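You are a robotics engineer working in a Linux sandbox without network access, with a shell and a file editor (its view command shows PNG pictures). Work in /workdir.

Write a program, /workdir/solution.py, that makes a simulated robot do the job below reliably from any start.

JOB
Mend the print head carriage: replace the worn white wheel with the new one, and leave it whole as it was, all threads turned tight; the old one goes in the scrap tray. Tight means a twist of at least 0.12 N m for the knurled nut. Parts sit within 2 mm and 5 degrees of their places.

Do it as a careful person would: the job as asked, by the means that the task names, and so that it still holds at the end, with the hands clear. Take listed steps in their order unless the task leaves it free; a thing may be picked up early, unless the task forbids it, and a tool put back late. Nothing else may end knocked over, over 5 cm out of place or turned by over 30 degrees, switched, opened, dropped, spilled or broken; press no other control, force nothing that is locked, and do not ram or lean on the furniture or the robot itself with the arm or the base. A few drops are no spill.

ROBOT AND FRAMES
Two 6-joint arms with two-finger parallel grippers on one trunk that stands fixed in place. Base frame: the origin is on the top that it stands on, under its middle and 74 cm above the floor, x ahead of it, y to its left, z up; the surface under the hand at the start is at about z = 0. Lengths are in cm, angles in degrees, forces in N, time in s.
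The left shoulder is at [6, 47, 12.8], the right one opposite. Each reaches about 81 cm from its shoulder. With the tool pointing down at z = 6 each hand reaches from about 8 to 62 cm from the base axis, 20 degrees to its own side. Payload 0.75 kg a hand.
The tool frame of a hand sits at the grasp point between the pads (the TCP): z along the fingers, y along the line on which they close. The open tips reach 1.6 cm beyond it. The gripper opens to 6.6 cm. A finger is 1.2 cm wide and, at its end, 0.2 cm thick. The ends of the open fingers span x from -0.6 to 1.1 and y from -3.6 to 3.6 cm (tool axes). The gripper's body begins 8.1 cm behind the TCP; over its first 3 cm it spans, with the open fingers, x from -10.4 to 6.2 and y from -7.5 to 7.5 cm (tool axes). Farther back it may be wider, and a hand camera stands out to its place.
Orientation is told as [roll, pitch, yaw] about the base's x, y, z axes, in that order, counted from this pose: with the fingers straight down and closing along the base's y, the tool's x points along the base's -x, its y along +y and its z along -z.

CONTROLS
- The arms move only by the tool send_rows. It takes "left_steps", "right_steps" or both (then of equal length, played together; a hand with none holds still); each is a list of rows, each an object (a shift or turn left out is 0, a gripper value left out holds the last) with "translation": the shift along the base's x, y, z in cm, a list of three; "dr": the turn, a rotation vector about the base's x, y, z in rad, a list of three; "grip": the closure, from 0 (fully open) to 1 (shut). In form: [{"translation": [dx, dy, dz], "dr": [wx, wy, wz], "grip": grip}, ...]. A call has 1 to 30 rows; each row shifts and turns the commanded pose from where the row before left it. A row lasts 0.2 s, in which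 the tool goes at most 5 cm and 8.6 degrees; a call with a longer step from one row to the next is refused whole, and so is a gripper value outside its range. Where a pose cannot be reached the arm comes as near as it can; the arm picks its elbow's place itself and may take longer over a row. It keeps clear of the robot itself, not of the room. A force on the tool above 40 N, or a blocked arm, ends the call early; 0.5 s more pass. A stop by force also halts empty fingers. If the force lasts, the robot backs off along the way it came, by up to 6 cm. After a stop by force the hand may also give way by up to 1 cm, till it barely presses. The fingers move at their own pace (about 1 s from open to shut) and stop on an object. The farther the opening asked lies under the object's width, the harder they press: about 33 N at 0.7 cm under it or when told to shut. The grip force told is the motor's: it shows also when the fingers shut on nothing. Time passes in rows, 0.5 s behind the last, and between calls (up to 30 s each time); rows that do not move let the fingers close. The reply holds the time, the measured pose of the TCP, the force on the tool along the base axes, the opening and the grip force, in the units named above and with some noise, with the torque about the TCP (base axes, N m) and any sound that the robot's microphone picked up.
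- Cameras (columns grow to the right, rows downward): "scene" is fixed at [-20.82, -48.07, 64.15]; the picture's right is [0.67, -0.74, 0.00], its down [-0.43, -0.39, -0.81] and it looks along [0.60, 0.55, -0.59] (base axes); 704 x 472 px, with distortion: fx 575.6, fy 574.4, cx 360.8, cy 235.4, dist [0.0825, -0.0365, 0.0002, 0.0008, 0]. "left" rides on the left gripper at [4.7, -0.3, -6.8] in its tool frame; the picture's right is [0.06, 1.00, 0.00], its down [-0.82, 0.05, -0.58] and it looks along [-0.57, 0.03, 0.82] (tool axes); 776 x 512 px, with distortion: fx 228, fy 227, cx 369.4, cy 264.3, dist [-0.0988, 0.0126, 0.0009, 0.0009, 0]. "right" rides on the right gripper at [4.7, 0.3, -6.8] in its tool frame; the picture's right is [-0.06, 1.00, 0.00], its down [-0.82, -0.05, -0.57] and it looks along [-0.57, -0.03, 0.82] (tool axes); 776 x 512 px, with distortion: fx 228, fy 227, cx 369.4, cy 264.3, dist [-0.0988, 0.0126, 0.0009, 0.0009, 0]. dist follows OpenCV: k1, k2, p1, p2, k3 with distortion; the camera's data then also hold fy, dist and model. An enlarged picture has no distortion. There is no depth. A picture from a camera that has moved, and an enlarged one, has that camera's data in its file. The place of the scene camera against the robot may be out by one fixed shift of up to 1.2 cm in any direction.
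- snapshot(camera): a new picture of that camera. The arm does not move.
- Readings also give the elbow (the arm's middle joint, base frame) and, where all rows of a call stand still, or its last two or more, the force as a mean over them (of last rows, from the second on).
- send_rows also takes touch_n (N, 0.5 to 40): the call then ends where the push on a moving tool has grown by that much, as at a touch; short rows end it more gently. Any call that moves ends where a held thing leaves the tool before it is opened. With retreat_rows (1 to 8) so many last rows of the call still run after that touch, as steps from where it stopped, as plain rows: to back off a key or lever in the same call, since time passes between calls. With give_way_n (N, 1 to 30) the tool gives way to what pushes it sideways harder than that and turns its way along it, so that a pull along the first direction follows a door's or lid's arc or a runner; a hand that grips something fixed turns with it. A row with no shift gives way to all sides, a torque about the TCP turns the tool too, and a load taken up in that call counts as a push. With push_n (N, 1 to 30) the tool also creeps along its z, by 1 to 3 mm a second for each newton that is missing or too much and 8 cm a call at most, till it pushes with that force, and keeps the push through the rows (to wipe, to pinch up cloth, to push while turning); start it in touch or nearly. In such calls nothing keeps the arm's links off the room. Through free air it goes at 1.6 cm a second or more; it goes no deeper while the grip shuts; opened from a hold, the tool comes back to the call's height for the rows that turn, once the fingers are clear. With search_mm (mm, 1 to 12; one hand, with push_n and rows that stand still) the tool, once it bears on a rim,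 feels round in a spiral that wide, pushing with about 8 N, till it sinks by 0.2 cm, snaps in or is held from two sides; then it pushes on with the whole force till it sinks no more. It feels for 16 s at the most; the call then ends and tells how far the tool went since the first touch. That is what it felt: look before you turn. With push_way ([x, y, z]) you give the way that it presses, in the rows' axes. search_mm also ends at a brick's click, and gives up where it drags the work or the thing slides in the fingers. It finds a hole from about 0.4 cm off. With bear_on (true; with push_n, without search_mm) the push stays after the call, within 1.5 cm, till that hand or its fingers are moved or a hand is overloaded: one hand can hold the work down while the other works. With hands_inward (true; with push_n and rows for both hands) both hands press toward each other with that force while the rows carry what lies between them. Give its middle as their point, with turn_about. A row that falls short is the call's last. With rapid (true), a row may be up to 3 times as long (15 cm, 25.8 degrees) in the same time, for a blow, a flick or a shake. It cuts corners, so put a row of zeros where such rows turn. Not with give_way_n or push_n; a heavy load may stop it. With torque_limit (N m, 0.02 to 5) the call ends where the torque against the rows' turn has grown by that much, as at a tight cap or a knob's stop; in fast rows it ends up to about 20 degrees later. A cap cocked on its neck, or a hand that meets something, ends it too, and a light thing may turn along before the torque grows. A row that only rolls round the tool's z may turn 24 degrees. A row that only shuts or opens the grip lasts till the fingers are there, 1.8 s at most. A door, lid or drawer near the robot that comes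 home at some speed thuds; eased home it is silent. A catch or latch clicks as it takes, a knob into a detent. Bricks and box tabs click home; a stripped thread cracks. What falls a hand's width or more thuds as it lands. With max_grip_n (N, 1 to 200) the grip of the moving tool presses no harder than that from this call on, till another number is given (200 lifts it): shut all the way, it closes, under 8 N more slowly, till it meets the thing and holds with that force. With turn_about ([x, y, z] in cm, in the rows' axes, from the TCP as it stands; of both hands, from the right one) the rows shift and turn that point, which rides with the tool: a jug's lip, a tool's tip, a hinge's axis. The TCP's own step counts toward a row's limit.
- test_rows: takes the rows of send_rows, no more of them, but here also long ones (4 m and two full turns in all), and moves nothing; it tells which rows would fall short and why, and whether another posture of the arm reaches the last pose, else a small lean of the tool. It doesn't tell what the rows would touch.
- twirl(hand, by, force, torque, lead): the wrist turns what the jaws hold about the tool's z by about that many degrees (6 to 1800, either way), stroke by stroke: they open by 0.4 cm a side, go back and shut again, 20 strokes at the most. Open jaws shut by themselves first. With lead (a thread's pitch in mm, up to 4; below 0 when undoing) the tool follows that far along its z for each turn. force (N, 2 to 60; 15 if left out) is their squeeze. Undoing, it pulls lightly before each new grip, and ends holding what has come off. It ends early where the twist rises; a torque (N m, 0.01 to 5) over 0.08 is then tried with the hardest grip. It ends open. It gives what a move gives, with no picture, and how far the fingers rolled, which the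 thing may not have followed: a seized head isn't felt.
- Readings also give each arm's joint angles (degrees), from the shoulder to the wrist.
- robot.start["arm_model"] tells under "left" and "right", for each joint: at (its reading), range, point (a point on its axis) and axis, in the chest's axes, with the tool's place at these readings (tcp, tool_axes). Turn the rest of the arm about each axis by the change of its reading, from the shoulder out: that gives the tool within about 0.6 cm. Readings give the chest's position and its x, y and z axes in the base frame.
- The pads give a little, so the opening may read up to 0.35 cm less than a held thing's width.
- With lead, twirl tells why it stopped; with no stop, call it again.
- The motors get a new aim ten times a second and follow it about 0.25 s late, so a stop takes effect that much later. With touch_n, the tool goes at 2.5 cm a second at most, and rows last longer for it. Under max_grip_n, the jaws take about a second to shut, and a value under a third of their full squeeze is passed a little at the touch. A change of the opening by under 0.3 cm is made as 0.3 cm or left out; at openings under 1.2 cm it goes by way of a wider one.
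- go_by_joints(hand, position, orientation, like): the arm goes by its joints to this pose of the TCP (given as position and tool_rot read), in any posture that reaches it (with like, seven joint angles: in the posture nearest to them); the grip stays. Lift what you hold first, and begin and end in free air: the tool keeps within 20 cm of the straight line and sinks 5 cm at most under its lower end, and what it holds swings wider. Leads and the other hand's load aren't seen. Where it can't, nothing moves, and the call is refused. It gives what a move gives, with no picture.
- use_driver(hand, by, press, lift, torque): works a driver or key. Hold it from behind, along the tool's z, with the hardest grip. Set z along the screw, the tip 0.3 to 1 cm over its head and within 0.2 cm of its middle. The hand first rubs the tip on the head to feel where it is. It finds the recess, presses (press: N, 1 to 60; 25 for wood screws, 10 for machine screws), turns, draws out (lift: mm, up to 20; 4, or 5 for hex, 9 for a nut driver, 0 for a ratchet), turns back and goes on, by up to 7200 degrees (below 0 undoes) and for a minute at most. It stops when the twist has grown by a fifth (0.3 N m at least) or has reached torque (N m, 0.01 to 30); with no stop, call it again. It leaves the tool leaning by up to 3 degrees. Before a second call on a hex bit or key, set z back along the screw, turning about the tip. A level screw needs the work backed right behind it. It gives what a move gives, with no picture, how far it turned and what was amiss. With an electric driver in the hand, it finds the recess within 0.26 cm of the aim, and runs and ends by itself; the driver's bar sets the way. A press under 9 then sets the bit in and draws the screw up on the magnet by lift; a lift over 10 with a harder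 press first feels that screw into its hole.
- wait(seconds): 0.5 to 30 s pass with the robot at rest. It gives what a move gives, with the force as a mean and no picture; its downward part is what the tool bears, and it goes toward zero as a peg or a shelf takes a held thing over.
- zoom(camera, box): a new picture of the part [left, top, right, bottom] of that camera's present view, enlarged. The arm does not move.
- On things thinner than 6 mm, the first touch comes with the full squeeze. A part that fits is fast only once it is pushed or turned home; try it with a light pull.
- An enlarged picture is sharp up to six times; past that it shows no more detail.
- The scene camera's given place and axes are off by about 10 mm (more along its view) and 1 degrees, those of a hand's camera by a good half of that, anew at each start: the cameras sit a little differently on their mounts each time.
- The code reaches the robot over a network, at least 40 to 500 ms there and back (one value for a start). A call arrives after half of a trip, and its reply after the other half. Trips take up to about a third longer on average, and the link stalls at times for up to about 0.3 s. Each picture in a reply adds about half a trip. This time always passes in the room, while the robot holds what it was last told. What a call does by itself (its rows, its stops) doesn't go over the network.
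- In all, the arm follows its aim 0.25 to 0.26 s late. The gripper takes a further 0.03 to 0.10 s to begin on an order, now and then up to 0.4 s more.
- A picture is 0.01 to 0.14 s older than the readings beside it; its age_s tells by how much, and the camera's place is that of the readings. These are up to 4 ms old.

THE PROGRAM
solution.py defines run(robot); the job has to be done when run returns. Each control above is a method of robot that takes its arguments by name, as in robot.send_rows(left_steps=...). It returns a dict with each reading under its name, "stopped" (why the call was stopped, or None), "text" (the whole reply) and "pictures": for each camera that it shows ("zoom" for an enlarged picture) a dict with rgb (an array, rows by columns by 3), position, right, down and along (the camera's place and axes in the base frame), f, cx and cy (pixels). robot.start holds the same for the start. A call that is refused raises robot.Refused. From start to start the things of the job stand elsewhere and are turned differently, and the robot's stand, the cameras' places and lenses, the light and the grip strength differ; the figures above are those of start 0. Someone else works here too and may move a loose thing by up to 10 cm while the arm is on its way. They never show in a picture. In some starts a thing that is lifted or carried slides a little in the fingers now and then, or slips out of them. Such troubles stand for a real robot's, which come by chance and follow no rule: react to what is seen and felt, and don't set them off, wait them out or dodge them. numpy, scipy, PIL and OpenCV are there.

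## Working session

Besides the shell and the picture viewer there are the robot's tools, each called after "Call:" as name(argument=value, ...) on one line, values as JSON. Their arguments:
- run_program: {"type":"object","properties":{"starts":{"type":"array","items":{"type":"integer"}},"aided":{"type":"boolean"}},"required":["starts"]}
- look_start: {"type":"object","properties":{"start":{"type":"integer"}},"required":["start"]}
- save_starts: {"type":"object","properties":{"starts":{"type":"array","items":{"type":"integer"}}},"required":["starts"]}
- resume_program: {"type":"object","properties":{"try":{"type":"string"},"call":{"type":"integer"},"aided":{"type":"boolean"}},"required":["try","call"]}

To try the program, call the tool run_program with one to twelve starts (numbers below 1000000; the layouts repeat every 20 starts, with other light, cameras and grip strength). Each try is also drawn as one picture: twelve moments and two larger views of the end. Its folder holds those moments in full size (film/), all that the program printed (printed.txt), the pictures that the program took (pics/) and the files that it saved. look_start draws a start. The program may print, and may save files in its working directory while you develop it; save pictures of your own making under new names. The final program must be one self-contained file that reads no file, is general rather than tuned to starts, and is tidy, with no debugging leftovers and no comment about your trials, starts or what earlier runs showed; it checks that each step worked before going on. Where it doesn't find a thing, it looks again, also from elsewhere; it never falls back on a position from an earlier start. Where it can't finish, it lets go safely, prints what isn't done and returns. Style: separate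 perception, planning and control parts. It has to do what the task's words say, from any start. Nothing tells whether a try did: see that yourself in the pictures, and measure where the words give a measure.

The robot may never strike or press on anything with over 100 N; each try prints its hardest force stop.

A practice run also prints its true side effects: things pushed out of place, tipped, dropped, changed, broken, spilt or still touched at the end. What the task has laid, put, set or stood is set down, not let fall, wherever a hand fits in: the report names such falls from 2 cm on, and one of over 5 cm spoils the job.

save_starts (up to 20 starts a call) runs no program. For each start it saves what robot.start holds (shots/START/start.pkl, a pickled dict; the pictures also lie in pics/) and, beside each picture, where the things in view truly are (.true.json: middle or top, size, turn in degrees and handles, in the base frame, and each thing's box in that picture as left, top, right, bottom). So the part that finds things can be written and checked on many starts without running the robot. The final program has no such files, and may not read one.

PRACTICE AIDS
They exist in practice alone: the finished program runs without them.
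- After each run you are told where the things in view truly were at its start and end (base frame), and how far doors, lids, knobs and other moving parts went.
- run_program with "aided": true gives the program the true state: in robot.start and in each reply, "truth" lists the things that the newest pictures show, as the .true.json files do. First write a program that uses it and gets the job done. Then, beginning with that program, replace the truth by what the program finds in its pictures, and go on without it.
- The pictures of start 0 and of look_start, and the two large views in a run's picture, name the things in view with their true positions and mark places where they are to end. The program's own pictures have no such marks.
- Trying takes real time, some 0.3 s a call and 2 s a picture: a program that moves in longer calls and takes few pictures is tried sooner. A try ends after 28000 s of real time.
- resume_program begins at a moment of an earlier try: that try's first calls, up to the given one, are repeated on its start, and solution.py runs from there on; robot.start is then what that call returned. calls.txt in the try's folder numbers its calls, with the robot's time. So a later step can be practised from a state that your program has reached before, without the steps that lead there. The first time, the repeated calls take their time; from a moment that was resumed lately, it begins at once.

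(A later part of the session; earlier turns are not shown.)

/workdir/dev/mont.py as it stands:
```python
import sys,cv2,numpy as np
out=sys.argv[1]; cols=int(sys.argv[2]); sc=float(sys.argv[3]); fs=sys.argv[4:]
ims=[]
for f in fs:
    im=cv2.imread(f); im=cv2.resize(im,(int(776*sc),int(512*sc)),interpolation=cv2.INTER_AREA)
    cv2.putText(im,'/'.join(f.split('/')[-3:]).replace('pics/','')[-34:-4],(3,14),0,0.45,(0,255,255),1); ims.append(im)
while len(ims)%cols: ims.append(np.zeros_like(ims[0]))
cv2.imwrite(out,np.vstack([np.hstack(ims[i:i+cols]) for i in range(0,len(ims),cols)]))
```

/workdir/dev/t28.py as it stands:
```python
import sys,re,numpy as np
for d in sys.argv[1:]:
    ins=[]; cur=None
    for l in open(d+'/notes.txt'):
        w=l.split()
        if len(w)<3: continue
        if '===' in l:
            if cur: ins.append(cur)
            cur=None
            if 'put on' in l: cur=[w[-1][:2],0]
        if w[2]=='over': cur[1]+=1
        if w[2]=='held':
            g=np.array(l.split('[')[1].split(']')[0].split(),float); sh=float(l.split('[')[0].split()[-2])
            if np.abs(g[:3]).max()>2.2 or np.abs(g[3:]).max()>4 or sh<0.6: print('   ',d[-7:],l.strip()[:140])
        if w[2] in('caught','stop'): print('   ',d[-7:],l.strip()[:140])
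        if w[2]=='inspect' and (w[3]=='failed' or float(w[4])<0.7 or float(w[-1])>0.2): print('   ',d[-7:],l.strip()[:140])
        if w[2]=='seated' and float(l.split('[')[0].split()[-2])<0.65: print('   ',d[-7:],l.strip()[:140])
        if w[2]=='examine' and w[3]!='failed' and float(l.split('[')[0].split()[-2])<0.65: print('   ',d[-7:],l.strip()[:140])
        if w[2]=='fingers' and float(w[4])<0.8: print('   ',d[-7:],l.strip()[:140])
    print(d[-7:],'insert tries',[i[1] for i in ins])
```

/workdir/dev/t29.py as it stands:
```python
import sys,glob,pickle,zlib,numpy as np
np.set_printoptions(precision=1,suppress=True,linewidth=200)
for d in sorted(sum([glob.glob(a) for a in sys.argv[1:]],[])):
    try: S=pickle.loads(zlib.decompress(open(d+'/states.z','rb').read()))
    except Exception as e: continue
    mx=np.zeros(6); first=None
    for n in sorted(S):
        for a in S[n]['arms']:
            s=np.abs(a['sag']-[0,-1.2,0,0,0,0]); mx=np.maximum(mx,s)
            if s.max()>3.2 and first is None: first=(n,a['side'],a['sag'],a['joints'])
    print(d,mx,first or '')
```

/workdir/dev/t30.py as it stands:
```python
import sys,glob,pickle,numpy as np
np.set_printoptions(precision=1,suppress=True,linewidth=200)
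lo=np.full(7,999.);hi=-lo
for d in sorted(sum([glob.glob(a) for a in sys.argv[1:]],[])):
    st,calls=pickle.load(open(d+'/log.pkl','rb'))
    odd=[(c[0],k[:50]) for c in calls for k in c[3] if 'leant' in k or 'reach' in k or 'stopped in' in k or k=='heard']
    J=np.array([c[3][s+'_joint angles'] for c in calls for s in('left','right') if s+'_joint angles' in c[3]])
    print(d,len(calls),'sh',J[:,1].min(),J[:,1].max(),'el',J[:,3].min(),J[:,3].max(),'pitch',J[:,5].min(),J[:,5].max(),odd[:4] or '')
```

Call:
run_program(starts=[426444,199725,519506,855187,65288,96949,704390,125371,481300,765862,78037,667113])

```text
start 426444: the program ran to its end; ended at 1152 s after 828 calls; force stops 0; side effects: none; picture: runs/032_start426444/film.png
truly, at the start (base frame, cm): wheel middle [15.4, 23.3, 0.5], turned 14.0 degrees; wheel middle [27.0, 12.6, 6.0], turned -90.0 degrees; wheel middle [27.0, 7.4, 6.0], turned -90.0 degrees; wheel brace middle [24.0, 10.0, 7.4], turned -90.0 degrees; knurled nut middle [21.0, 10.0, 9.1], turned -90.0 degrees; knurled nut middle [27.0, 12.6, 9.1], turned -90.0 degrees; knurled nut middle [27.0, 7.4, 9.1], turned -90.0 degrees; worn white wheel middle [21.0, 10.0, 6.0], turned -90.0 degrees; scrap top [25.0, 27.0, 0.4], turned -90.0 degrees; gearbox bridge middle [36.0, -52.0, 0.5], turned -90.0 degrees; gearbox leaflet middle [56.9, -52.0, 13.3], turned -90.0 degrees; ball bearing middle [38.0, -35.5, 0.5], turned -90.0 degrees; gearbox frame middle [22.5, -52.0, 6.1], turned -90.0 degrees; output gear middle [30.0, -35.0, 2.0], turned -90.0 degrees; belt pulley middle [36.5, -27.5, 0.7], turned -90.0 degrees; double gear middle [21.0, -35.0, 1.2], turned -90.0 degrees
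truly, at the end (base frame, cm): wheel middle [21.0, 10.0, 6.0], turned 15.0 degrees; wheel middle [27.0, 12.6, 6.0], turned -90.0 degrees; wheel middle [26.9, 7.4, 6.0], turned -91.0 degrees; wheel brace middle [24.0, 10.0, 7.4], turned -91.0 degrees; knurled nut middle [21.0, 10.0, 9.1], turned -91.0 degrees; knurled nut middle [27.0, 12.6, 9.1], turned 59.0 degrees; knurled nut middle [27.0, 7.4, 9.1], turned 74.0 degrees; worn white wheel middle [25.2, 26.8, 0.9], turned -72.0 degrees; scrap top [25.0, 27.0, 0.4], turned -90.0 degrees; motor shaft middle [22.5, -46.4, 6.9], turned to -0.0 degrees (shut 0.0, open 360.0); double gear middle [21.0, -35.0, 1.2], turned -90.0 degrees; double gear middle [21.0, -26.0, 1.2], turned -90.0 degrees; scrap tray middle [25.0, 27.0, 1.1], turned -90.0 degrees; gearbox frame middle [22.5, -52.0, 6.1], turned -90.0 degrees; output gear middle [30.0, -35.0, 2.0], turned -90.0 degrees; motor pinion middle [29.0, -27.0, 0.7], turned -90.0 degrees
truly, parts that move: motor shaft turns from 0 (shut) to 360 (open) degrees: -0 at the start, -0 to -0 on the way, -0 at the end
The wheel is replaced and the nuts are tight.

start 199725: the program ran to its end; ended at 1217 s after 832 calls; force stops 0; side effects: none; picture: runs/032_start199725/film.png
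truly, at the start (base frame, cm): wheel middle [32.5, -9.0, 0.5], turned -155.0 degrees; wheel middle [27.0, 2.6, 6.0], turned -90.0 degrees; wheel middle [27.0, -2.6, 6.0], turned -90.0 degrees; wheel brace middle [24.0, 0.0, 7.4], turned -90.0 degrees; knurled nut middle [21.0, 0.0, 9.1], turned -90.0 degrees; knurled nut middle [27.0, 2.6, 9.1], turned -90.0 degrees; knurled nut middle [27.0, -2.6, 9.1], turned -90.0 degrees; worn white wheel middle [21.0, 0.0, 6.0], turned -90.0 degrees; scrap top [25.4, 12.3, 0.4], turned 172.0 degrees; spare print head middle [24.0, 0.0, 5.3], turned -90.0 degrees; scrap tray middle [25.4, 12.3, 1.1], turned 172.0 degrees; carriage leaflet middle [52.0, 4.7, 13.3], turned -81.0 degrees; motor pinion middle [29.0, -37.0, 0.7], turned -90.0 degrees; belt pulley middle [36.5, -37.5, 0.7], turned -90.0 degrees; double gear middle [21.0, -36.0, 1.2], turned -90.0 degrees; output gear middle [30.0, -45.0, 2.0], turned -90.0 degrees
truly, at the end (base frame, cm): wheel middle [21.0, 0.0, 6.0], turned 85.0 degrees; wheel middle [27.0, 2.5, 6.0], turned -90.0 degrees; wheel middle [26.9, -2.6, 6.0], turned -91.0 degrees; wheel brace middle [24.0, 0.0, 7.4], turned -91.0 degrees; knurled nut middle [21.0, 0.0, 9.1], turned -98.0 degrees; knurled nut middle [27.0, 2.6, 9.1], turned 87.0 degrees; knurled nut middle [27.0, -2.6, 9.1], turned 29.0 degrees; worn white wheel middle [25.4, 12.3, 0.9], turned -8.0 degrees; scrap top [25.4, 12.3, 0.4], turned 172.0 degrees; double gear middle [21.0, -36.0, 1.2], turned -90.0 degrees; double gear middle [21.0, -45.0, 1.2], turned -90.0 degrees; motor pinion middle [29.0, -37.0, 0.7], turned -90.0 degrees; motor shaft middle [22.5, -56.4, 6.9], turned to -0.0 degrees (shut 0.0, open 360.0); output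 gear middle [30.0, -45.0, 2.0], turned -90.0 degrees; belt pulley middle [36.5, -37.5, 0.7], turned -90.0 degrees; gearbox frame middle [22.5, -62.0, 6.1], turned -90.0 degrees
truly, parts that move: motor shaft turns from 0 (shut) to 360 (open) degrees: -0 at the start, -0 to -0 on the way, -0 at the end
Trouble (pick up nut 1): nut 1 is not where it was
The wheel is replaced and the nuts are tight.

start 519506: the program ran to its end; ended at 1274 s after 845 calls; force stops 0; side effects: none; picture: runs/032_start519506/film.png
truly, at the start (base frame, cm): wheel middle [15.2, 14.8, 0.5], turned -152.0 degrees; wheel middle [27.0, 7.6, 6.0], turned -90.0 degrees; wheel middle [27.0, 2.4, 6.0], turned -90.0 degrees; wheel brace middle [24.0, 5.0, 7.4], turned -90.0 degrees; knurled nut middle [21.0, 5.0, 9.1], turned -90.0 degrees; knurled nut middle [27.0, 7.6, 9.1], turned -90.0 degrees; knurled nut middle [27.0, 2.4, 9.1], turned -90.0 degrees; worn white wheel middle [21.0, 5.0, 6.0], turned -90.0 degrees; scrap top [25.0, 22.0, 0.4], turned -90.0 degrees; spare print head middle [24.0, 5.0, 5.3], turned -90.0 degrees; carriage leaflet middle [47.2, 1.1, 13.3], turned -102.0 degrees; scrap tray middle [25.0, 22.0, 1.1], turned -90.0 degrees; motor pinion middle [29.0, -32.0, 0.7], turned -90.0 degrees; double gear middle [21.0, -31.0, 1.2], turned -90.0 degrees; belt pulley middle [36.5, -32.5, 0.7], turned -90.0 degrees; output gear middle [30.0, -40.0, 2.0], turned -90.0 degrees
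truly, at the end (base frame, cm): wheel middle [21.0, 5.0, 6.0], turned -153.0 degrees; wheel middle [27.0, 7.6, 6.0], turned -90.0 degrees; wheel middle [26.9, 2.4, 6.0], turned -91.0 degrees; wheel brace middle [24.0, 5.0, 7.4], turned -91.0 degrees; knurled nut middle [21.0, 5.0, 9.1], turned -75.0 degrees; knurled nut middle [27.0, 7.6, 9.1], turned 42.0 degrees; knurled nut middle [27.0, 2.4, 9.1], turned 85.0 degrees; worn white wheel middle [25.2, 21.8, 0.9], turned -73.0 degrees; scrap top [25.0, 22.0, 0.4], turned -90.0 degrees; motor shaft middle [22.5, -51.4, 6.9], turned to -0.0 degrees (shut 0.0, open 360.0); double gear middle [21.0, -31.0, 1.2], turned -90.0 degrees; double gear middle [21.0, -40.0, 1.2], turned -90.0 degrees; motor pinion middle [29.0, -32.0, 0.7], turned -90.0 degrees; output gear middle [30.0, -40.0, 2.0], turned -90.0 degrees; scrap tray middle [25.0, 22.0, 1.1], turned -90.0 degrees; gearbox frame middle [22.5, -57.0, 6.1], turned -90.0 degrees
truly, parts that move: motor shaft turns from 0 (shut) to 360 (open) degrees: -0 at the start, -0 to -0 on the way, -0 at the end
The wheel is replaced and the nuts are tight.

start 855187: the program ran to its end; ended at 1155 s after 883 calls; force stops 0; side effects: none; picture: runs/032_start855187/film.png
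truly, at the start (base frame, cm): wheel middle [41.2, 7.5, 0.5], turned 79.0 degrees; wheel middle [32.0, 2.6, 6.0], turned -90.0 degrees; wheel middle [32.0, -2.6, 6.0], turned -90.0 degrees; wheel brace middle [29.0, 0.0, 7.4], turned -90.0 degrees; knurled nut middle [26.0, 0.0, 9.1], turned -90.0 degrees; knurled nut middle [32.0, 2.6, 9.1], turned -90.0 degrees; knurled nut middle [32.0, -2.6, 9.1], turned -90.0 degrees; worn white wheel middle [26.0, 0.0, 6.0], turned -90.0 degrees; scrap top [30.0, 17.0, 0.4], turned -90.0 degrees; spare print head middle [29.0, 0.0, 5.3], turned -90.0 degrees; scrap tray middle [30.0, 17.0, 1.1], turned -90.0 degrees; carriage leaflet middle [58.8, 10.6, 13.3], turned -98.0 degrees; double gear middle [26.0, -36.0, 1.2], turned -90.0 degrees; motor pinion middle [34.0, -37.0, 0.7], turned -90.0 degrees; belt pulley middle [41.5, -37.5, 0.7], turned -90.0 degrees; output gear middle [35.0, -45.0, 2.0], turned -90.0 degrees
truly, at the end (base frame, cm): wheel middle [26.0, 0.0, 6.0], turned 15.0 degrees; wheel middle [32.0, 2.6, 6.0], turned -91.0 degrees; wheel middle [31.9, -2.6, 6.0], turned -91.0 degrees; wheel brace middle [29.0, 0.0, 7.4], turned -91.0 degrees; knurled nut middle [26.0, 0.0, 9.1], turned -62.0 degrees; knurled nut middle [32.0, 2.6, 9.1], turned 72.0 degrees; knurled nut middle [32.0, -2.6, 9.1], turned -47.0 degrees; worn white wheel middle [30.1, 16.9, 0.9], turned -85.0 degrees; scrap top [30.0, 17.0, 0.4], turned -90.0 degrees; double gear middle [26.0, -36.0, 1.2], turned -90.0 degrees; double gear middle [26.0, -45.0, 1.2], turned -90.0 degrees; motor shaft middle [27.5, -56.4, 6.9], turned to -0.0 degrees (shut 0.0, open 360.0); motor pinion middle [34.0, -37.0, 0.7], turned -90.0 degrees; output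 gear middle [35.0, -45.0, 2.0], turned -90.0 degrees; scrap tray middle [30.0, 17.0, 1.1], turned -90.0 degrees; belt pulley middle [41.5, -37.5, 0.7], turned -90.0 degrees
truly, parts that move: motor shaft turns from 0 (shut) to 360 (open) degrees: -0 at the start, -0 to -0 on the way, -0 at the end
The wheel is replaced and the nuts are tight.

start 65288: the program ran to its end; ended at 1176 s after 843 calls; force stops 0; side effects: none; picture: runs/032_start65288/film.png
truly, at the start (base frame, cm): wheel middle [38.2, 8.5, 0.5], turned 159.0 degrees; wheel middle [27.0, 2.6, 6.0], turned -90.0 degrees; wheel middle [27.0, -2.6, 6.0], turned -90.0 degrees; wheel brace middle [24.0, 0.0, 7.4], turned -90.0 degrees; knurled nut middle [21.0, 0.0, 9.1], turned -90.0 degrees; knurled nut middle [27.0, 2.6, 9.1], turned -90.0 degrees; knurled nut middle [27.0, -2.6, 9.1], turned -90.0 degrees; worn white wheel middle [21.0, 0.0, 6.0], turned -90.0 degrees; scrap top [25.0, 17.0, 0.4], turned -90.0 degrees; carriage leaflet middle [51.4, -6.1, 13.3], turned -90.0 degrees; scrap tray middle [25.0, 17.0, 1.1], turned -90.0 degrees; spare print head middle [24.0, 0.0, 5.3], turned -90.0 degrees; motor pinion middle [29.0, -37.0, 0.7], turned -90.0 degrees; belt pulley middle [36.5, -37.5, 0.7], turned -90.0 degrees; double gear middle [21.0, -36.0, 1.2], turned -90.0 degrees; output gear middle [30.0, -45.0, 2.0], turned -90.0 degrees
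truly, at the end (base frame, cm): wheel middle [21.0, 0.0, 6.0], turned -166.0 degrees; wheel middle [27.0, 2.6, 6.0], turned -90.0 degrees; wheel middle [27.0, -2.6, 6.0], turned -91.0 degrees; wheel brace middle [24.0, 0.0, 7.4], turned -91.0 degrees; knurled nut middle [21.0, 0.0, 9.1], turned -42.0 degrees; knurled nut middle [27.0, 2.6, 9.1], turned 103.0 degrees; knurled nut middle [27.0, -2.6, 9.1], turned -92.0 degrees; worn white wheel middle [25.2, 17.1, 0.9], turned -76.0 degrees; scrap top [25.0, 17.0, 0.4], turned -90.0 degrees; double gear middle [21.0, -36.0, 1.2], turned -90.0 degrees; double gear middle [21.0, -45.0, 1.2], turned -90.0 degrees; motor shaft middle [22.5, -56.4, 6.9], turned to -0.0 degrees (shut 0.0, open 360.0); motor pinion middle [29.0, -37.0, 0.7], turned -90.0 degrees; output gear middle [30.0, -45.0, 2.0], turned -90.0 degrees; scrap tray middle [25.0, 17.0, 1.1], turned -90.0 degrees; belt pulley middle [36.5, -37.5, 0.7], turned -90.0 degrees
truly, parts that move: motor shaft turns from 0 (shut) to 360 (open) degrees: -0 at the start, -0 to -0 on the way, -0 at the end
The wheel is replaced and the nuts are tight.

start 96949: the program ran to its end; ended at 1123 s after 868 calls; force stops 0; side effects: none; picture: runs/032_start96949/film.png
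truly, at the start (base frame, cm): wheel middle [21.3, -15.1, 0.5], turned 164.0 degrees; wheel middle [27.0, 2.6, 6.0], turned -90.0 degrees; wheel middle [27.0, -2.6, 6.0], turned -90.0 degrees; wheel brace middle [24.0, 0.0, 7.4], turned -90.0 degrees; knurled nut middle [21.0, 0.0, 9.1], turned -90.0 degrees; knurled nut middle [27.0, 2.6, 9.1], turned -90.0 degrees; knurled nut middle [27.0, -2.6, 9.1], turned -90.0 degrees; worn white wheel middle [21.0, 0.0, 6.0], turned -90.0 degrees; scrap top [26.4, 12.4, 0.4], turned 173.0 degrees; scrap tray middle [26.4, 12.4, 1.1], turned 173.0 degrees; spare print head middle [24.0, 0.0, 5.3], turned -90.0 degrees; carriage leaflet middle [52.8, -0.9, 13.3], turned -93.0 degrees; motor pinion middle [29.0, -37.0, 0.7], turned -90.0 degrees; belt pulley middle [36.5, -37.5, 0.7], turned -90.0 degrees; double gear middle [21.0, -36.0, 1.2], turned -90.0 degrees; output gear middle [30.0, -45.0, 2.0], turned -90.0 degrees
truly, at the end (base frame, cm): wheel middle [21.0, 0.1, 6.0], turned 162.0 degrees; wheel middle [27.0, 2.6, 6.0], turned -90.0 degrees; wheel middle [26.9, -2.6, 6.0], turned -91.0 degrees; wheel brace middle [24.0, 0.0, 7.4], turned -91.0 degrees; knurled nut middle [21.0, 0.0, 9.1], turned 145.0 degrees; knurled nut middle [27.0, 2.6, 9.1], turned 73.0 degrees; knurled nut middle [27.0, -2.6, 9.1], turned -77.0 degrees; worn white wheel middle [26.6, 12.2, 0.9], turned -7.0 degrees; scrap top [26.4, 12.4, 0.4], turned 173.0 degrees; double gear middle [21.0, -36.0, 1.2], turned -90.0 degrees; double gear middle [21.0, -45.0, 1.2], turned -90.0 degrees; motor pinion middle [29.0, -37.0, 0.7], turned -90.0 degrees; motor shaft middle [22.5, -56.4, 6.9], turned to -0.0 degrees (shut 0.0, open 360.0);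 output gear middle [30.0, -45.0, 2.0], turned -90.0 degrees; belt pulley middle [36.5, -37.5, 0.7], turned -90.0 degrees; gearbox frame middle [22.5, -62.0, 6.1], turned -90.0 degrees
truly, parts that move: motor shaft turns from 0 (shut) to 360 (open) degrees: -0 at the start, -0 to -0 on the way, -0 at the end
The wheel is replaced and the nuts are tight.

start 704390: the program ran to its end; ended at 1368 s after 877 calls; force stops 0; side effects: none; picture: runs/032_start704390/film.png
truly, at the start (base frame, cm): wheel middle [31.0, -21.4, 0.5], turned -74.0 degrees; wheel middle [32.0, -2.4, 6.0], turned -90.0 degrees; wheel middle [32.0, -7.6, 6.0], turned -90.0 degrees; wheel brace middle [29.0, -5.0, 7.4], turned -90.0 degrees; knurled nut middle [26.0, -5.0, 9.1], turned -90.0 degrees; knurled nut middle [32.0, -2.4, 9.1], turned -90.0 degrees; knurled nut middle [32.0, -7.6, 9.1], turned -90.0 degrees; worn white wheel middle [26.0, -5.0, 6.0], turned -90.0 degrees; scrap top [30.0, 12.0, 0.4], turned -90.0 degrees; spare print head middle [29.0, -5.0, 5.3], turned -90.0 degrees; scrap tray middle [30.0, 12.0, 1.1], turned -90.0 degrees; carriage leaflet middle [54.0, -7.5, 13.3], turned -109.0 degrees; double gear middle [26.0, -41.0, 1.2], turned -90.0 degrees; motor pinion middle [34.0, -42.0, 0.7], turned -90.0 degrees; belt pulley middle [41.5, -42.5, 0.7], turned -90.0 degrees; double gear middle [26.0, -50.0, 1.2], turned -90.0 degrees
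truly, at the end (base frame, cm): wheel middle [26.0, -5.0, 6.0], turned 16.0 degrees; wheel middle [32.0, -2.4, 6.0], turned -91.0 degrees; wheel middle [31.9, -7.6, 6.0], turned -90.0 degrees; wheel brace middle [29.0, -5.0, 7.4], turned -91.0 degrees; knurled nut middle [26.0, -5.0, 9.1], turned 73.0 degrees; knurled nut middle [32.0, -2.4, 9.1], turned 59.0 degrees; knurled nut middle [32.0, -7.6, 9.1], turned 60.0 degrees; worn white wheel middle [30.4, 12.7, 0.9], turned -178.0 degrees; scrap top [30.0, 12.1, 0.4], turned -90.0 degrees; double gear middle [26.0, -41.0, 1.2], turned -90.0 degrees; double gear middle [26.0, -50.0, 1.2], turned -90.0 degrees; motor pinion middle [34.0, -42.0, 0.7], turned -90.0 degrees; output gear middle [35.0, -50.0, 2.0], turned -90.0 degrees; scrap tray middle [30.0, 12.1, 1.1], turned -90.0 degrees; belt pulley middle [41.5, -42.5, 0.7], turned -90.0 degrees; spare print head middle [29.0, -5.0, 5.3], turned -91.0 degrees
truly, parts that move: motor shaft turns from 0 (shut) to 360 (open) degrees: -0 at the start, -0 to -0 on the way, -0 at the end
The wheel is replaced and the nuts are tight.

start 125371: the program ran to its end; ended at 1184 s after 811 calls; force stops 0; side effects: none; picture: runs/032_start125371/film.png
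truly, at the start (base frame, cm): wheel middle [24.2, -19.0, 0.5], turned -90.0 degrees; wheel middle [32.0, 2.6, 6.0], turned -90.0 degrees; wheel middle [32.0, -2.6, 6.0], turned -90.0 degrees; wheel brace middle [29.0, 0.0, 7.4], turned -90.0 degrees; knurled nut middle [26.0, 0.0, 9.1], turned -90.0 degrees; knurled nut middle [32.0, 2.6, 9.1], turned -90.0 degrees; knurled nut middle [32.0, -2.6, 9.1], turned -90.0 degrees; worn white wheel middle [26.0, 0.0, 6.0], turned -90.0 degrees; scrap top [40.4, 2.4, 0.4], turned -75.0 degrees; spare print head middle [29.0, 0.0, 5.3], turned -90.0 degrees; scrap tray middle [40.4, 2.4, 1.1], turned -75.0 degrees; carriage leaflet middle [60.6, 10.5, 13.3], turned -89.0 degrees; double gear middle [26.0, -36.0, 1.2], turned -90.0 degrees; motor pinion middle [34.0, -37.0, 0.7], turned -90.0 degrees; belt pulley middle [41.5, -37.5, 0.7], turned -90.0 degrees; output gear middle [35.0, -45.0, 2.0], turned -90.0 degrees
truly, at the end (base frame, cm): wheel middle [26.0, 0.0, 6.0], turned -92.0 degrees; wheel middle [32.0, 2.6, 6.0], turned -90.0 degrees; wheel middle [31.9, -2.6, 6.0], turned -91.0 degrees; wheel brace middle [29.0, 0.0, 7.4], turned -91.0 degrees; knurled nut middle [26.0, 0.0, 9.1], turned -17.0 degrees; knurled nut middle [32.0, 2.6, 9.1], turned 150.0 degrees; knurled nut middle [32.0, -2.6, 9.1], turned -92.0 degrees; worn white wheel middle [40.6, 2.0, 0.9], turned -41.0 degrees; scrap top [40.5, 2.3, 0.4], turned -75.0 degrees; double gear middle [26.0, -36.0, 1.2], turned -90.0 degrees; double gear middle [26.0, -45.0, 1.2], turned -90.0 degrees; motor shaft middle [27.5, -56.4, 6.9], turned to -0.0 degrees (shut 0.0, open 360.0); motor pinion middle [34.0, -37.0, 0.7], turned -90.0 degrees; output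 gear middle [35.0, -45.0, 2.0], turned -90.0 degrees; belt pulley middle [41.5, -37.5, 0.7], turned -90.0 degrees; gearbox frame middle [27.5, -62.0, 6.1], turned -90.0 degrees
truly, parts that move: motor shaft turns from 0 (shut) to 360 (open) degrees: -0 at the start, -0 to -0 on the way, -0 at the end
The wheel is replaced and the nuts are tight.

start 481300: the program ran to its end; ended at 1128 s after 770 calls; force stops 0; side effects: none; picture: runs/032_start481300/film.png
truly, at the start (base frame, cm): wheel middle [22.4, -24.5, 0.5], turned 137.0 degrees; wheel middle [27.0, -7.4, 6.0], turned -90.0 degrees; wheel middle [27.0, -12.6, 6.0], turned -90.0 degrees; wheel brace middle [24.0, -10.0, 7.4], turned -90.0 degrees; knurled nut middle [21.0, -10.0, 9.1], turned -90.0 degrees; knurled nut middle [27.0, -7.4, 9.1], turned -90.0 degrees; knurled nut middle [27.0, -12.6, 9.1], turned -90.0 degrees; worn white wheel middle [21.0, -10.0, 6.0], turned -90.0 degrees; scrap top [37.1, -7.6, 0.4], turned 36.0 degrees; belt pulley middle [36.5, -47.5, 0.7], turned -90.0 degrees; motor pinion middle [29.0, -47.0, 0.7], turned -90.0 degrees; ball bearing middle [38.0, -55.5, 0.5], turned -90.0 degrees; output gear middle [30.0, -55.0, 2.0], turned -90.0 degrees; double gear middle [21.0, -46.0, 1.2], turned -90.0 degrees; double gear middle [21.0, -55.0, 1.2], turned -90.0 degrees; motor shaft middle [22.5, -66.4, 6.9], turned to -0.0 degrees (shut 0.0, open 360.0)
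truly, at the end (base frame, cm): wheel middle [21.0, -10.0, 6.0], turned -134.0 degrees; wheel middle [27.0, -7.4, 6.0], turned -90.0 degrees; wheel middle [27.0, -12.6, 6.0], turned -91.0 degrees; wheel brace middle [24.0, -10.0, 7.4], turned -91.0 degrees; knurled nut middle [21.0, -10.0, 9.1], turned 91.0 degrees; knurled nut middle [27.0, -7.4, 9.1], turned 73.0 degrees; knurled nut middle [27.0, -12.6, 9.1], turned -2.0 degrees; worn white wheel middle [37.3, -7.4, 0.9], turned -173.0 degrees; scrap top [37.1, -7.6, 0.4], turned 36.0 degrees; double gear middle [21.0, -46.0, 1.2], turned -90.0 degrees; motor pinion middle [29.0, -47.0, 0.7], turned -90.0 degrees; double gear middle [21.0, -55.0, 1.2], turned -90.0 degrees; belt pulley middle [36.5, -47.5, 0.7], turned -90.0 degrees; output gear middle [30.0, -55.0, 2.0], turned -90.0 degrees; spare print head middle [24.0, -10.0, 5.3], turned -90.0 degrees; motor shaft middle [22.5, -66.4, 6.9], turned to -0.0 degrees (shut 0.0, open 360.0)
truly, parts that move: motor shaft turns from 0 (shut) to 360 (open) degrees: -0 at the start, -0 to -0 on the way, -0 at the end
The wheel is replaced and the nuts are tight.

start 765862: the program ran to its end; ended at 1347 s after 793 calls; force stops 0; side effects: none; picture: runs/032_start765862/film.png
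truly, at the start (base frame, cm): wheel middle [14.8, -10.3, 0.5], turned 76.0 degrees; wheel middle [32.0, -2.4, 6.0], turned -90.0 degrees; wheel middle [32.0, -7.6, 6.0], turned -90.0 degrees; wheel brace middle [29.0, -5.0, 7.4], turned -90.0 degrees; knurled nut middle [26.0, -5.0, 9.1], turned -90.0 degrees; knurled nut middle [32.0, -2.4, 9.1], turned -90.0 degrees; knurled nut middle [32.0, -7.6, 9.1], turned -90.0 degrees; worn white wheel middle [26.0, -5.0, 6.0], turned -90.0 degrees; scrap top [30.0, 12.0, 0.4], turned -90.0 degrees; scrap tray middle [30.0, 12.0, 1.1], turned -90.0 degrees; spare print head middle [29.0, -5.0, 5.3], turned -90.0 degrees; carriage leaflet middle [55.2, -11.6, 13.3], turned -106.0 degrees; double gear middle [26.0, -41.0, 1.2], turned -90.0 degrees; motor pinion middle [34.0, -42.0, 0.7], turned -90.0 degrees; belt pulley middle [41.5, -42.5, 0.7], turned -90.0 degrees; double gear middle [26.0, -50.0, 1.2], turned -90.0 degrees
truly, at the end (base frame, cm): wheel middle [26.0, -4.9, 6.0], turned -14.0 degrees; wheel middle [32.0, -2.5, 6.0], turned -91.0 degrees; wheel middle [31.9, -7.6, 6.0], turned -91.0 degrees; wheel brace middle [29.0, -5.0, 7.4], turned -91.0 degrees; knurled nut middle [26.0, -5.0, 9.1], turned 74.0 degrees; knurled nut middle [32.0, -2.4, 9.1], turned 72.0 degrees; knurled nut middle [32.0, -7.6, 9.1], turned 30.0 degrees; worn white wheel middle [30.3, 12.5, 0.9], turned -33.0 degrees; scrap top [30.0, 12.1, 0.4], turned -90.0 degrees; double gear middle [26.0, -41.0, 1.2], turned -90.0 degrees; double gear middle [26.0, -50.0, 1.2], turned -90.0 degrees; motor pinion middle [34.0, -42.0, 0.7], turned -90.0 degrees; motor shaft middle [27.5, -61.4, 6.9], turned to -0.0 degrees (shut 0.0, open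 360.0); output gear middle [35.0, -50.0, 2.0], turned -90.0 degrees; scrap tray middle [30.0, 12.1, 1.1], turned -90.0 degrees; belt pulley middle [41.5, -42.5, 0.7], turned -90.0 degrees
truly, parts that move: motor shaft turns from 0 (shut) to 360 (open) degrees: -0 at the start, -0 to -0 on the way, -0 at the end
The wheel is replaced and the nuts are tight.

start 78037: the program ran to its end; ended at 1109 s after 802 calls; force stops 0; side effects: none; picture: runs/032_start78037/film.png
truly, at the start (base frame, cm): wheel middle [25.4, -28.5, 0.5], turned -93.0 degrees; wheel middle [32.0, -7.4, 6.0], turned -90.0 degrees; wheel middle [32.0, -12.6, 6.0], turned -90.0 degrees; wheel brace middle [29.0, -10.0, 7.4], turned -90.0 degrees; knurled nut middle [26.0, -10.0, 9.1], turned -90.0 degrees; knurled nut middle [32.0, -7.4, 9.1], turned -90.0 degrees; knurled nut middle [32.0, -12.6, 9.1], turned -90.0 degrees; worn white wheel middle [26.0, -10.0, 6.0], turned -90.0 degrees; scrap top [30.0, 7.0, 0.4], turned -90.0 degrees; motor pinion middle [34.0, -47.0, 0.7], turned -90.0 degrees; belt pulley middle [41.5, -47.5, 0.7], turned -90.0 degrees; double gear middle [26.0, -46.0, 1.2], turned -90.0 degrees; spare print head middle [29.0, -10.0, 5.3], turned -90.0 degrees; output gear middle [35.0, -55.0, 2.0], turned -90.0 degrees; ball bearing middle [43.0, -55.5, 0.5], turned -90.0 degrees; double gear middle [26.0, -55.0, 1.2], turned -90.0 degrees
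truly, at the end (base frame, cm): wheel middle [26.0, -10.0, 6.0], turned -94.0 degrees; wheel middle [32.0, -7.4, 6.0], turned -90.0 degrees; wheel middle [32.0, -12.6, 6.0], turned -91.0 degrees; wheel brace middle [29.0, -10.0, 7.4], turned -91.0 degrees; knurled nut middle [26.0, -10.0, 9.1], turned 73.0 degrees; knurled nut middle [32.0, -7.4, 9.1], turned 72.0 degrees; knurled nut middle [32.0, -12.6, 9.1], turned -88.0 degrees; worn white wheel middle [30.3, 7.0, 0.9], turned -59.0 degrees; scrap top [30.2, 6.7, 0.4], turned -90.0 degrees; double gear middle [26.0, -46.0, 1.2], turned -90.0 degrees; motor pinion middle [34.0, -47.0, 0.7], turned -90.0 degrees; double gear middle [26.0, -55.0, 1.2], turned -90.0 degrees; spare print head middle [29.0, -10.0, 5.3], turned -91.0 degrees; output gear middle [35.0, -55.0, 2.0], turned -90.0 degrees; motor shaft middle [27.5, -66.4, 6.9], turned to -0.0 degrees (shut 0.0, open 360.0); belt pulley middle [41.5, -47.5, 0.7], turned -90.0 degrees
truly, parts that move: motor shaft turns from 0 (shut) to 360 (open) degrees: -0 at the start, -0 to -0 on the way, -0 at the end
The wheel is replaced and the nuts are tight.

start 667113: the program ran to its end; ended at 1247 s after 808 calls; force stops 0; side effects: none; picture: runs/032_start667113/film.png
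truly, at the start (base frame, cm): wheel middle [14.2, -10.4, 0.5], turned 144.0 degrees; wheel middle [32.0, -2.4, 6.0], turned -90.0 degrees; wheel middle [32.0, -7.6, 6.0], turned -90.0 degrees; wheel brace middle [29.0, -5.0, 7.4], turned -90.0 degrees; knurled nut middle [26.0, -5.0, 9.1], turned -90.0 degrees; knurled nut middle [32.0, -2.4, 9.1], turned -90.0 degrees; knurled nut middle [32.0, -7.6, 9.1], turned -90.0 degrees; worn white wheel middle [26.0, -5.0, 6.0], turned -90.0 degrees; scrap top [30.0, 12.0, 0.4], turned -90.0 degrees; scrap tray middle [30.0, 12.0, 1.1], turned -90.0 degrees; spare print head middle [29.0, -5.0, 5.3], turned -90.0 degrees; carriage leaflet middle [55.6, 4.1, 13.3], turned -77.0 degrees; motor pinion middle [34.0, -42.0, 0.7], turned -90.0 degrees; double gear middle [26.0, -41.0, 1.2], turned -90.0 degrees; belt pulley middle [41.5, -42.5, 0.7], turned -90.0 degrees; output gear middle [35.0, -50.0, 2.0], turned -90.0 degrees
truly, at the end (base frame, cm): wheel middle [26.0, -5.0, 6.0], turned 56.0 degrees; wheel middle [32.0, -2.4, 6.0], turned -90.0 degrees; wheel middle [32.0, -7.6, 6.0], turned -91.0 degrees; wheel brace middle [29.0, -5.0, 7.4], turned -90.0 degrees; knurled nut middle [26.0, -5.0, 9.1], turned 61.0 degrees; knurled nut middle [32.0, -2.4, 9.1], turned 74.0 degrees; knurled nut middle [32.0, -7.6, 9.1], turned 91.0 degrees; worn white wheel middle [30.7, 12.8, 0.9], turned -45.0 degrees; scrap top [30.6, 11.9, 0.4], turned -90.0 degrees; double gear middle [26.0, -41.0, 1.2], turned -90.0 degrees; double gear middle [26.0, -50.0, 1.2], turned -90.0 degrees; motor pinion middle [34.0, -42.0, 0.7], turned -90.0 degrees; motor shaft middle [27.5, -61.4, 6.9], turned to -0.0 degrees (shut 0.0, open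 360.0); output gear middle [35.0, -50.0, 2.0], turned -90.0 degrees; scrap tray middle [30.6, 11.9, 1.1], turned -90.0 degrees; belt pulley middle [41.5, -42.5, 0.7], turned -90.0 degrees
truly, parts that move: motor shaft turns from 0 (shut) to 360 (open) degrees: -0 at the start, -0 to -0 on the way, -0 at the end
The wheel is replaced and the nuts are tight.
```

```bash
cd /workdir && python3 dev/t28.py runs/032_start* | grep -v "inspect [01]\.[0-9]* 0\.6" | cut -c1-150; python3 dev/t29.py 'runs/032_start*' | cut -c1-100; python3 dev/t30.py 'runs/032_start*'; grep -c "tray None" runs/032_start*/notes.txt | tr '\n' ' '; for d in runs/032_start*; do sed -n '/=== scrap/,/=== pick up/p' $d/notes.txt | grep -c "tray None"; done | tr '\n' ' '
```

```text
t125371 insert tries [1, 1, 2, 1, 1]
    t199725 30 30s fingers right 0.73
    t199725 274 427s held nut 3 0.47 90 [-2.   0.2  2.2  0.   0.1 -0. ] [0.04 0.02 2.26] 0.47
t199725 insert tries [1, 1, 1, 1, 1]
    t426444 19 19s fingers right 0.72
    t426444 30 30s fingers right 0.65
    t426444 569 788s examine nut 2 0.64 71 [19.95 -4.8  -0.03] up 1.00
    t426444 698 969s examine nut 3 0.60 62 [34.1  20.91 -0.07] up 1.00
t426444 insert tries [1, 2, 1, 2, 2]
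t481300 insert tries [1, 1, 1, 1, 1]
    t519506 22 26s fingers right 0.65
    t519506 342 540s inspect 1.00 0.47 inn [-0.9  0.2 -0.2 -0.2 -0.2 -0.2] car [ 0.1 -0.3  0.  -0.   0.1  0.1] up 0.10
    t519506 346 543s inspect 1.00 0.57 inn [-0.1  0.1  0.1 -0.1 -0.3 -0.1] car [-0.1 -0.2  0.   0.   0.1  0.1] up 0.10
    t519506 424 630s examine the brace 0.62 154 [39.34 29.99 -0.01] up 1.00
    t519506 465 688s examine nut 1 0.61 63 [14.75 20.96 -0.06] up 1.00
    t519506 732 1095s examine nut 3 0.61 65 [16.08 27.07  0.02] up 1.00
t519506 insert tries [1, 2, 2, 2, 1]
    rt65288 593 815s examine nut 2 0.59 67 [ 19.22 -12.15   0.04] up 1.00
rt65288 insert tries [2, 2, 1, 2, 1]
    t667113 30 33s fingers right 0.76
t667113 insert tries [1, 1, 4, 2, 1]
t704390 insert tries [1, 2, 3, 1, 3]
    t765862 319 562s inspect 1.00 0.54 inn [-0.6  0.1  0.1 -0.1 -0.3 -0. ] car [ 0.1 -0.2  0.   0.   0.1  0.3] up 0.04
    t765862 321 564s inspect 0.99 0.52 inn [-0.3  0.   0.1 -0.2 -0.3 -0. ] car [ 0.1 -0.1  0.   0.   0.1  0.3] up 0.03
    t765862 323 566s inspect 1.00 0.54 inn [-0.2  0.   0.  -0.1 -0.3 -0.1] car [ 0.  -0.1  0.   0.   0.1  0.4] up 0.04
    t765862 396 672s examine the brace 0.60 147 [ 35.3  -24.07  -0.15] up 1.00
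    t765862 410 700s held the brace 0.81 277 [-0.9  0.   3.   0.1 -3.4 -0.3] [-0.51  0.    2.59] 3.95
    t765862 682 1147s examine nut 3 0.61 67 [19.04  5.9  -0.2 ] up 1.00
    t765862 695 1168s held nut 3 0.83 144 [ 0.  -0.   2.9  0.2  1.3  0. ] [ 0.22 -0.    2.12] 1.39
t765862 insert tries [1, 1, 1, 3, 1]
    rt78037 25 26s fingers right 0.64
    rt78037 30 30s fingers right 0.77
    rt78037 335 481s inspect 1.00 0.47 inn [-0.6 -1.1 -0.2  0.6 -0.6  0. ] car [ 0.4  0.6  0.1 -0.   0.   0.1] up 0.02
    rt78037 337 482s inspect 0.98 0.54 inn [-0.3 -0.6  0.   0.6 -0.5  0. ] car [ 0.3  0.4  0.1 -0.   0.   0.2] up 0.03
    rt78037 339 483s inspect 0.97 0.57 inn [-0.3 -0.6  0.   0.5 -0.5  0. ] car [ 0.3  0.5  0.1 -0.   0.   0.3] up 0.03
    rt78037 341 484s inspect 1.00 0.59 inn [-0.6 -0.3  0.   0.4 -0.2  0. ] car [ 0.4  0.5  0.  -0.   0.   0. ] up 0.03
rt78037 insert tries [1, 1, 2, 1, 1]
    t855187 474 604s held the brace 0.83 285 [-1.   0.   3.2 -0.8 -4.2  0.1] [-0.44  0.    2.63] 4.57
    t855187 649 834s held nut 2 0.84 149 [-0.7  0.1  5.9 -0.  -0.   0. ] [0.24 0.01 2.53] 0.32
t855187 insert tries [2, 2, 1, 1, 2]
    rt96949 446 570s held the brace 0.85 288 [-0.7  0.1  2.3 -0.3 -2.7 -0.5] [-0.4   0.01  2.49] 2.80
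    rt96949 571 746s examine nut 2 0.63 79 [ 28.99 -13.01   0.23] up 1.00
rt96949 insert tries [1, 1, 1, 6, 2]
runs/032_start125371 [0.7 1.3 2.4 0.2 0.8 0.7] 
runs/032_start199725 [0.7 1.  1.1 0.3 0.8 0.7] 
runs/032_start426444 [0.6 1.1 1.7 0.3 0.9 0.3] 
runs/032_start481300 [0.6 0.8 1.2 0.3 0.7 0.7] 
runs/032_start519506 [0.7 0.9 0.9 0.3 0.7 0.9] 
runs/032_start65288 [0.8 1.2 2.  0.3 0.7 0.8] 
runs/032_start667113 [0.3 1.2 1.6 0.2 0.6 0.7] 
runs/032_start704390 [0.8 1.3 2.5 0.3 1.3 0.7] 
runs/032_start765862 [0.7 0.9 0.8 0.3 0.8 1. ] 
runs/032_start78037 [0.4 1.  2.2 0.5 0.9 1.1] 
runs/032_start855187 [0.5 1.2 1.9 0.3 0.8 0.4] 
runs/032_start96949 [0.3 1.3 1.9 0.2 0.5 0.5] 
runs/032_start125371 811 sh -39.1 52.5 el 44.3 120.5 pitch 50.3 109.1 
runs/032_start199725 832 sh -39.1 31.8 el 53.3 136.5 pitch 44.8 109.4 
runs/032_start426444 828 sh -38.1 46.1 el 44.6 137.6 pitch 44.0 108.9 
runs/032_start481300 770 sh -40.1 42.1 el 49.1 136.5 pitch 42.2 110.3 
runs/032_start519506 845 sh -38.7 42.9 el 32.9 144.9 pitch 41.7 115.0 
runs/032_start65288 843 sh -41.7 32.2 el 48.1 128.4 pitch 33.8 110.9 
runs/032_start667113 808 sh -41.8 56.6 el 32.5 121.6 pitch 51.1 110.2 
runs/032_start704390 877 sh -38.3 57.3 el 28.0 121.6 pitch 48.3 117.9 
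runs/032_start765862 793 sh -40.3 56.6 el 30.7 122.8 pitch 48.9 109.6 
runs/032_start78037 802 sh -39.9 56.7 el 29.9 135.5 pitch 45.4 109.3 
runs/032_start855187 883 sh -38.6 42.2 el 46.1 137.8 pitch 44.3 113.4 
runs/032_start96949 868 sh -38.0 49.5 el 44.8 133.6 pitch 47.3 109.8 
runs/032_start125371/notes.txt:10 runs/032_start199725/notes.txt:11 runs/032_start426444/notes.txt:7 runs/032_start481300/notes.txt:10 runs/032_start519506/notes.txt:5 runs/032_start65288/notes.txt:6 runs/032_start667113/notes.txt:10 runs/032_start704390/notes.txt:10 runs/032_start765862/notes.txt:11 runs/032_start78037/notes.txt:10 runs/032_start855187/notes.txt:6 runs/032_start96949/notes.txt:9 0 0 0 0 0 0 0 0 0 0 0 0 
```

```bash
cd /workdir && sed -n '/=== put on nut 2/,/=== tighten/p' runs/032_start96949/notes.txt | cut -c1-140 | grep -v inspect; grep -n "held nut 3" runs/032_start199725/notes.txt | cut -c1-150; n=$(sed -n '/=== put on nut 2/,/=== tighten/p' runs/032_start96949/notes.txt | grep held | head -1 | cut -d' ' -f1); python3 dev/mont.py view/low.png 2 0.7 runs/032_start199725/v0274_held.jpg runs/032_start96949/v0${n}_held.jpg
```

```text
577 754s === put on nut 2
582 763s held nut 2 0.63 128 [-0.6  0.1  1.1 -0.   1.4 -0. ] [0.25 0.01 2.05] 1.32
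586 767s over 0.03 [ 0.2 -0.2  0.7 -0.1  0.  -0.2] 
587 768s   in [ 0.4  1.  -1.  -0.1  0.2  0.3] 
590 769s held nut 2 0.64 132 [ 0.2 -0.  -0.1 -0.   1.5 -0. ] [0.28 0.01 2.04] 2.84
599 776s over 0.03 [-0.2 -0.3  0.8  0.1 -0.3 -0.1] 
600 778s   in [ 1.   0.6 -2.  -0.2 -0.3  0.2] 
603 779s held nut 2 0.67 139 [ 0.1  0.   0.  -0.1  0.5  0. ] [0.28 0.01 2.04] 3.29
612 786s over 0.03 [ 0.  -0.2  0.1 -0.2 -0.5  0. ] 
613 788s   in [ 0.5  0.8 -2.  -0.4 -0.4  0. ] 
614 789s   in [ 0.5  0.4 -2.4 -0.7 -0.4  0. ] 
615 790s   in [ 0.6  0.5 -2.4 -0.7 -0.4  0. ] 
618 792s held nut 2 0.65 133 [ 0.   0.  -0.1 -0.  -0.1  0. ] [0.29 0.01 2.03] 3.19
620 794s over 0.03 [-0.1  0.2 -0.4  0.1 -0.2 -0.1] 
621 795s   in [ 0.8  1.  -1.5 -0.2 -0.3  0.1] 
624 796s held nut 2 0.67 136 [-0.1  0.   0.1  0.  -0.  -0. ] [0.28 0.01 2.05] 3.16
634 805s over 0.11 [ 0.4  0.9 -0.5  0.3 -0.2 -0.2] 
637 806s held nut 2 0.66 133 [-0.1  0.   0.1 -0.  -0.6  0. ] [0.27 0.02 2.05] 2.55
639 808s over 0.04 [ 0.5  0.1  0.1 -0.3  0.4 -0.1] 
640 809s   in [-0.2 -0.9 -5.7 -1.   0.9  0.2] 
640 809s   end [ 0.1 -0.6  1.1 -1.   0.9  0. ] 
642 811s === tighten nut 2
98:274 427s held nut 3 0.47 90 [-2.   0.2  2.2  0.   0.1 -0. ] [0.04 0.02 2.26] 0.47
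360:721 1050s held nut 3 0.63 133 [ 0.1  0.2  0.9 -0.1  1.4 -0. ] [0.39 0.02 1.94] 1.67
```

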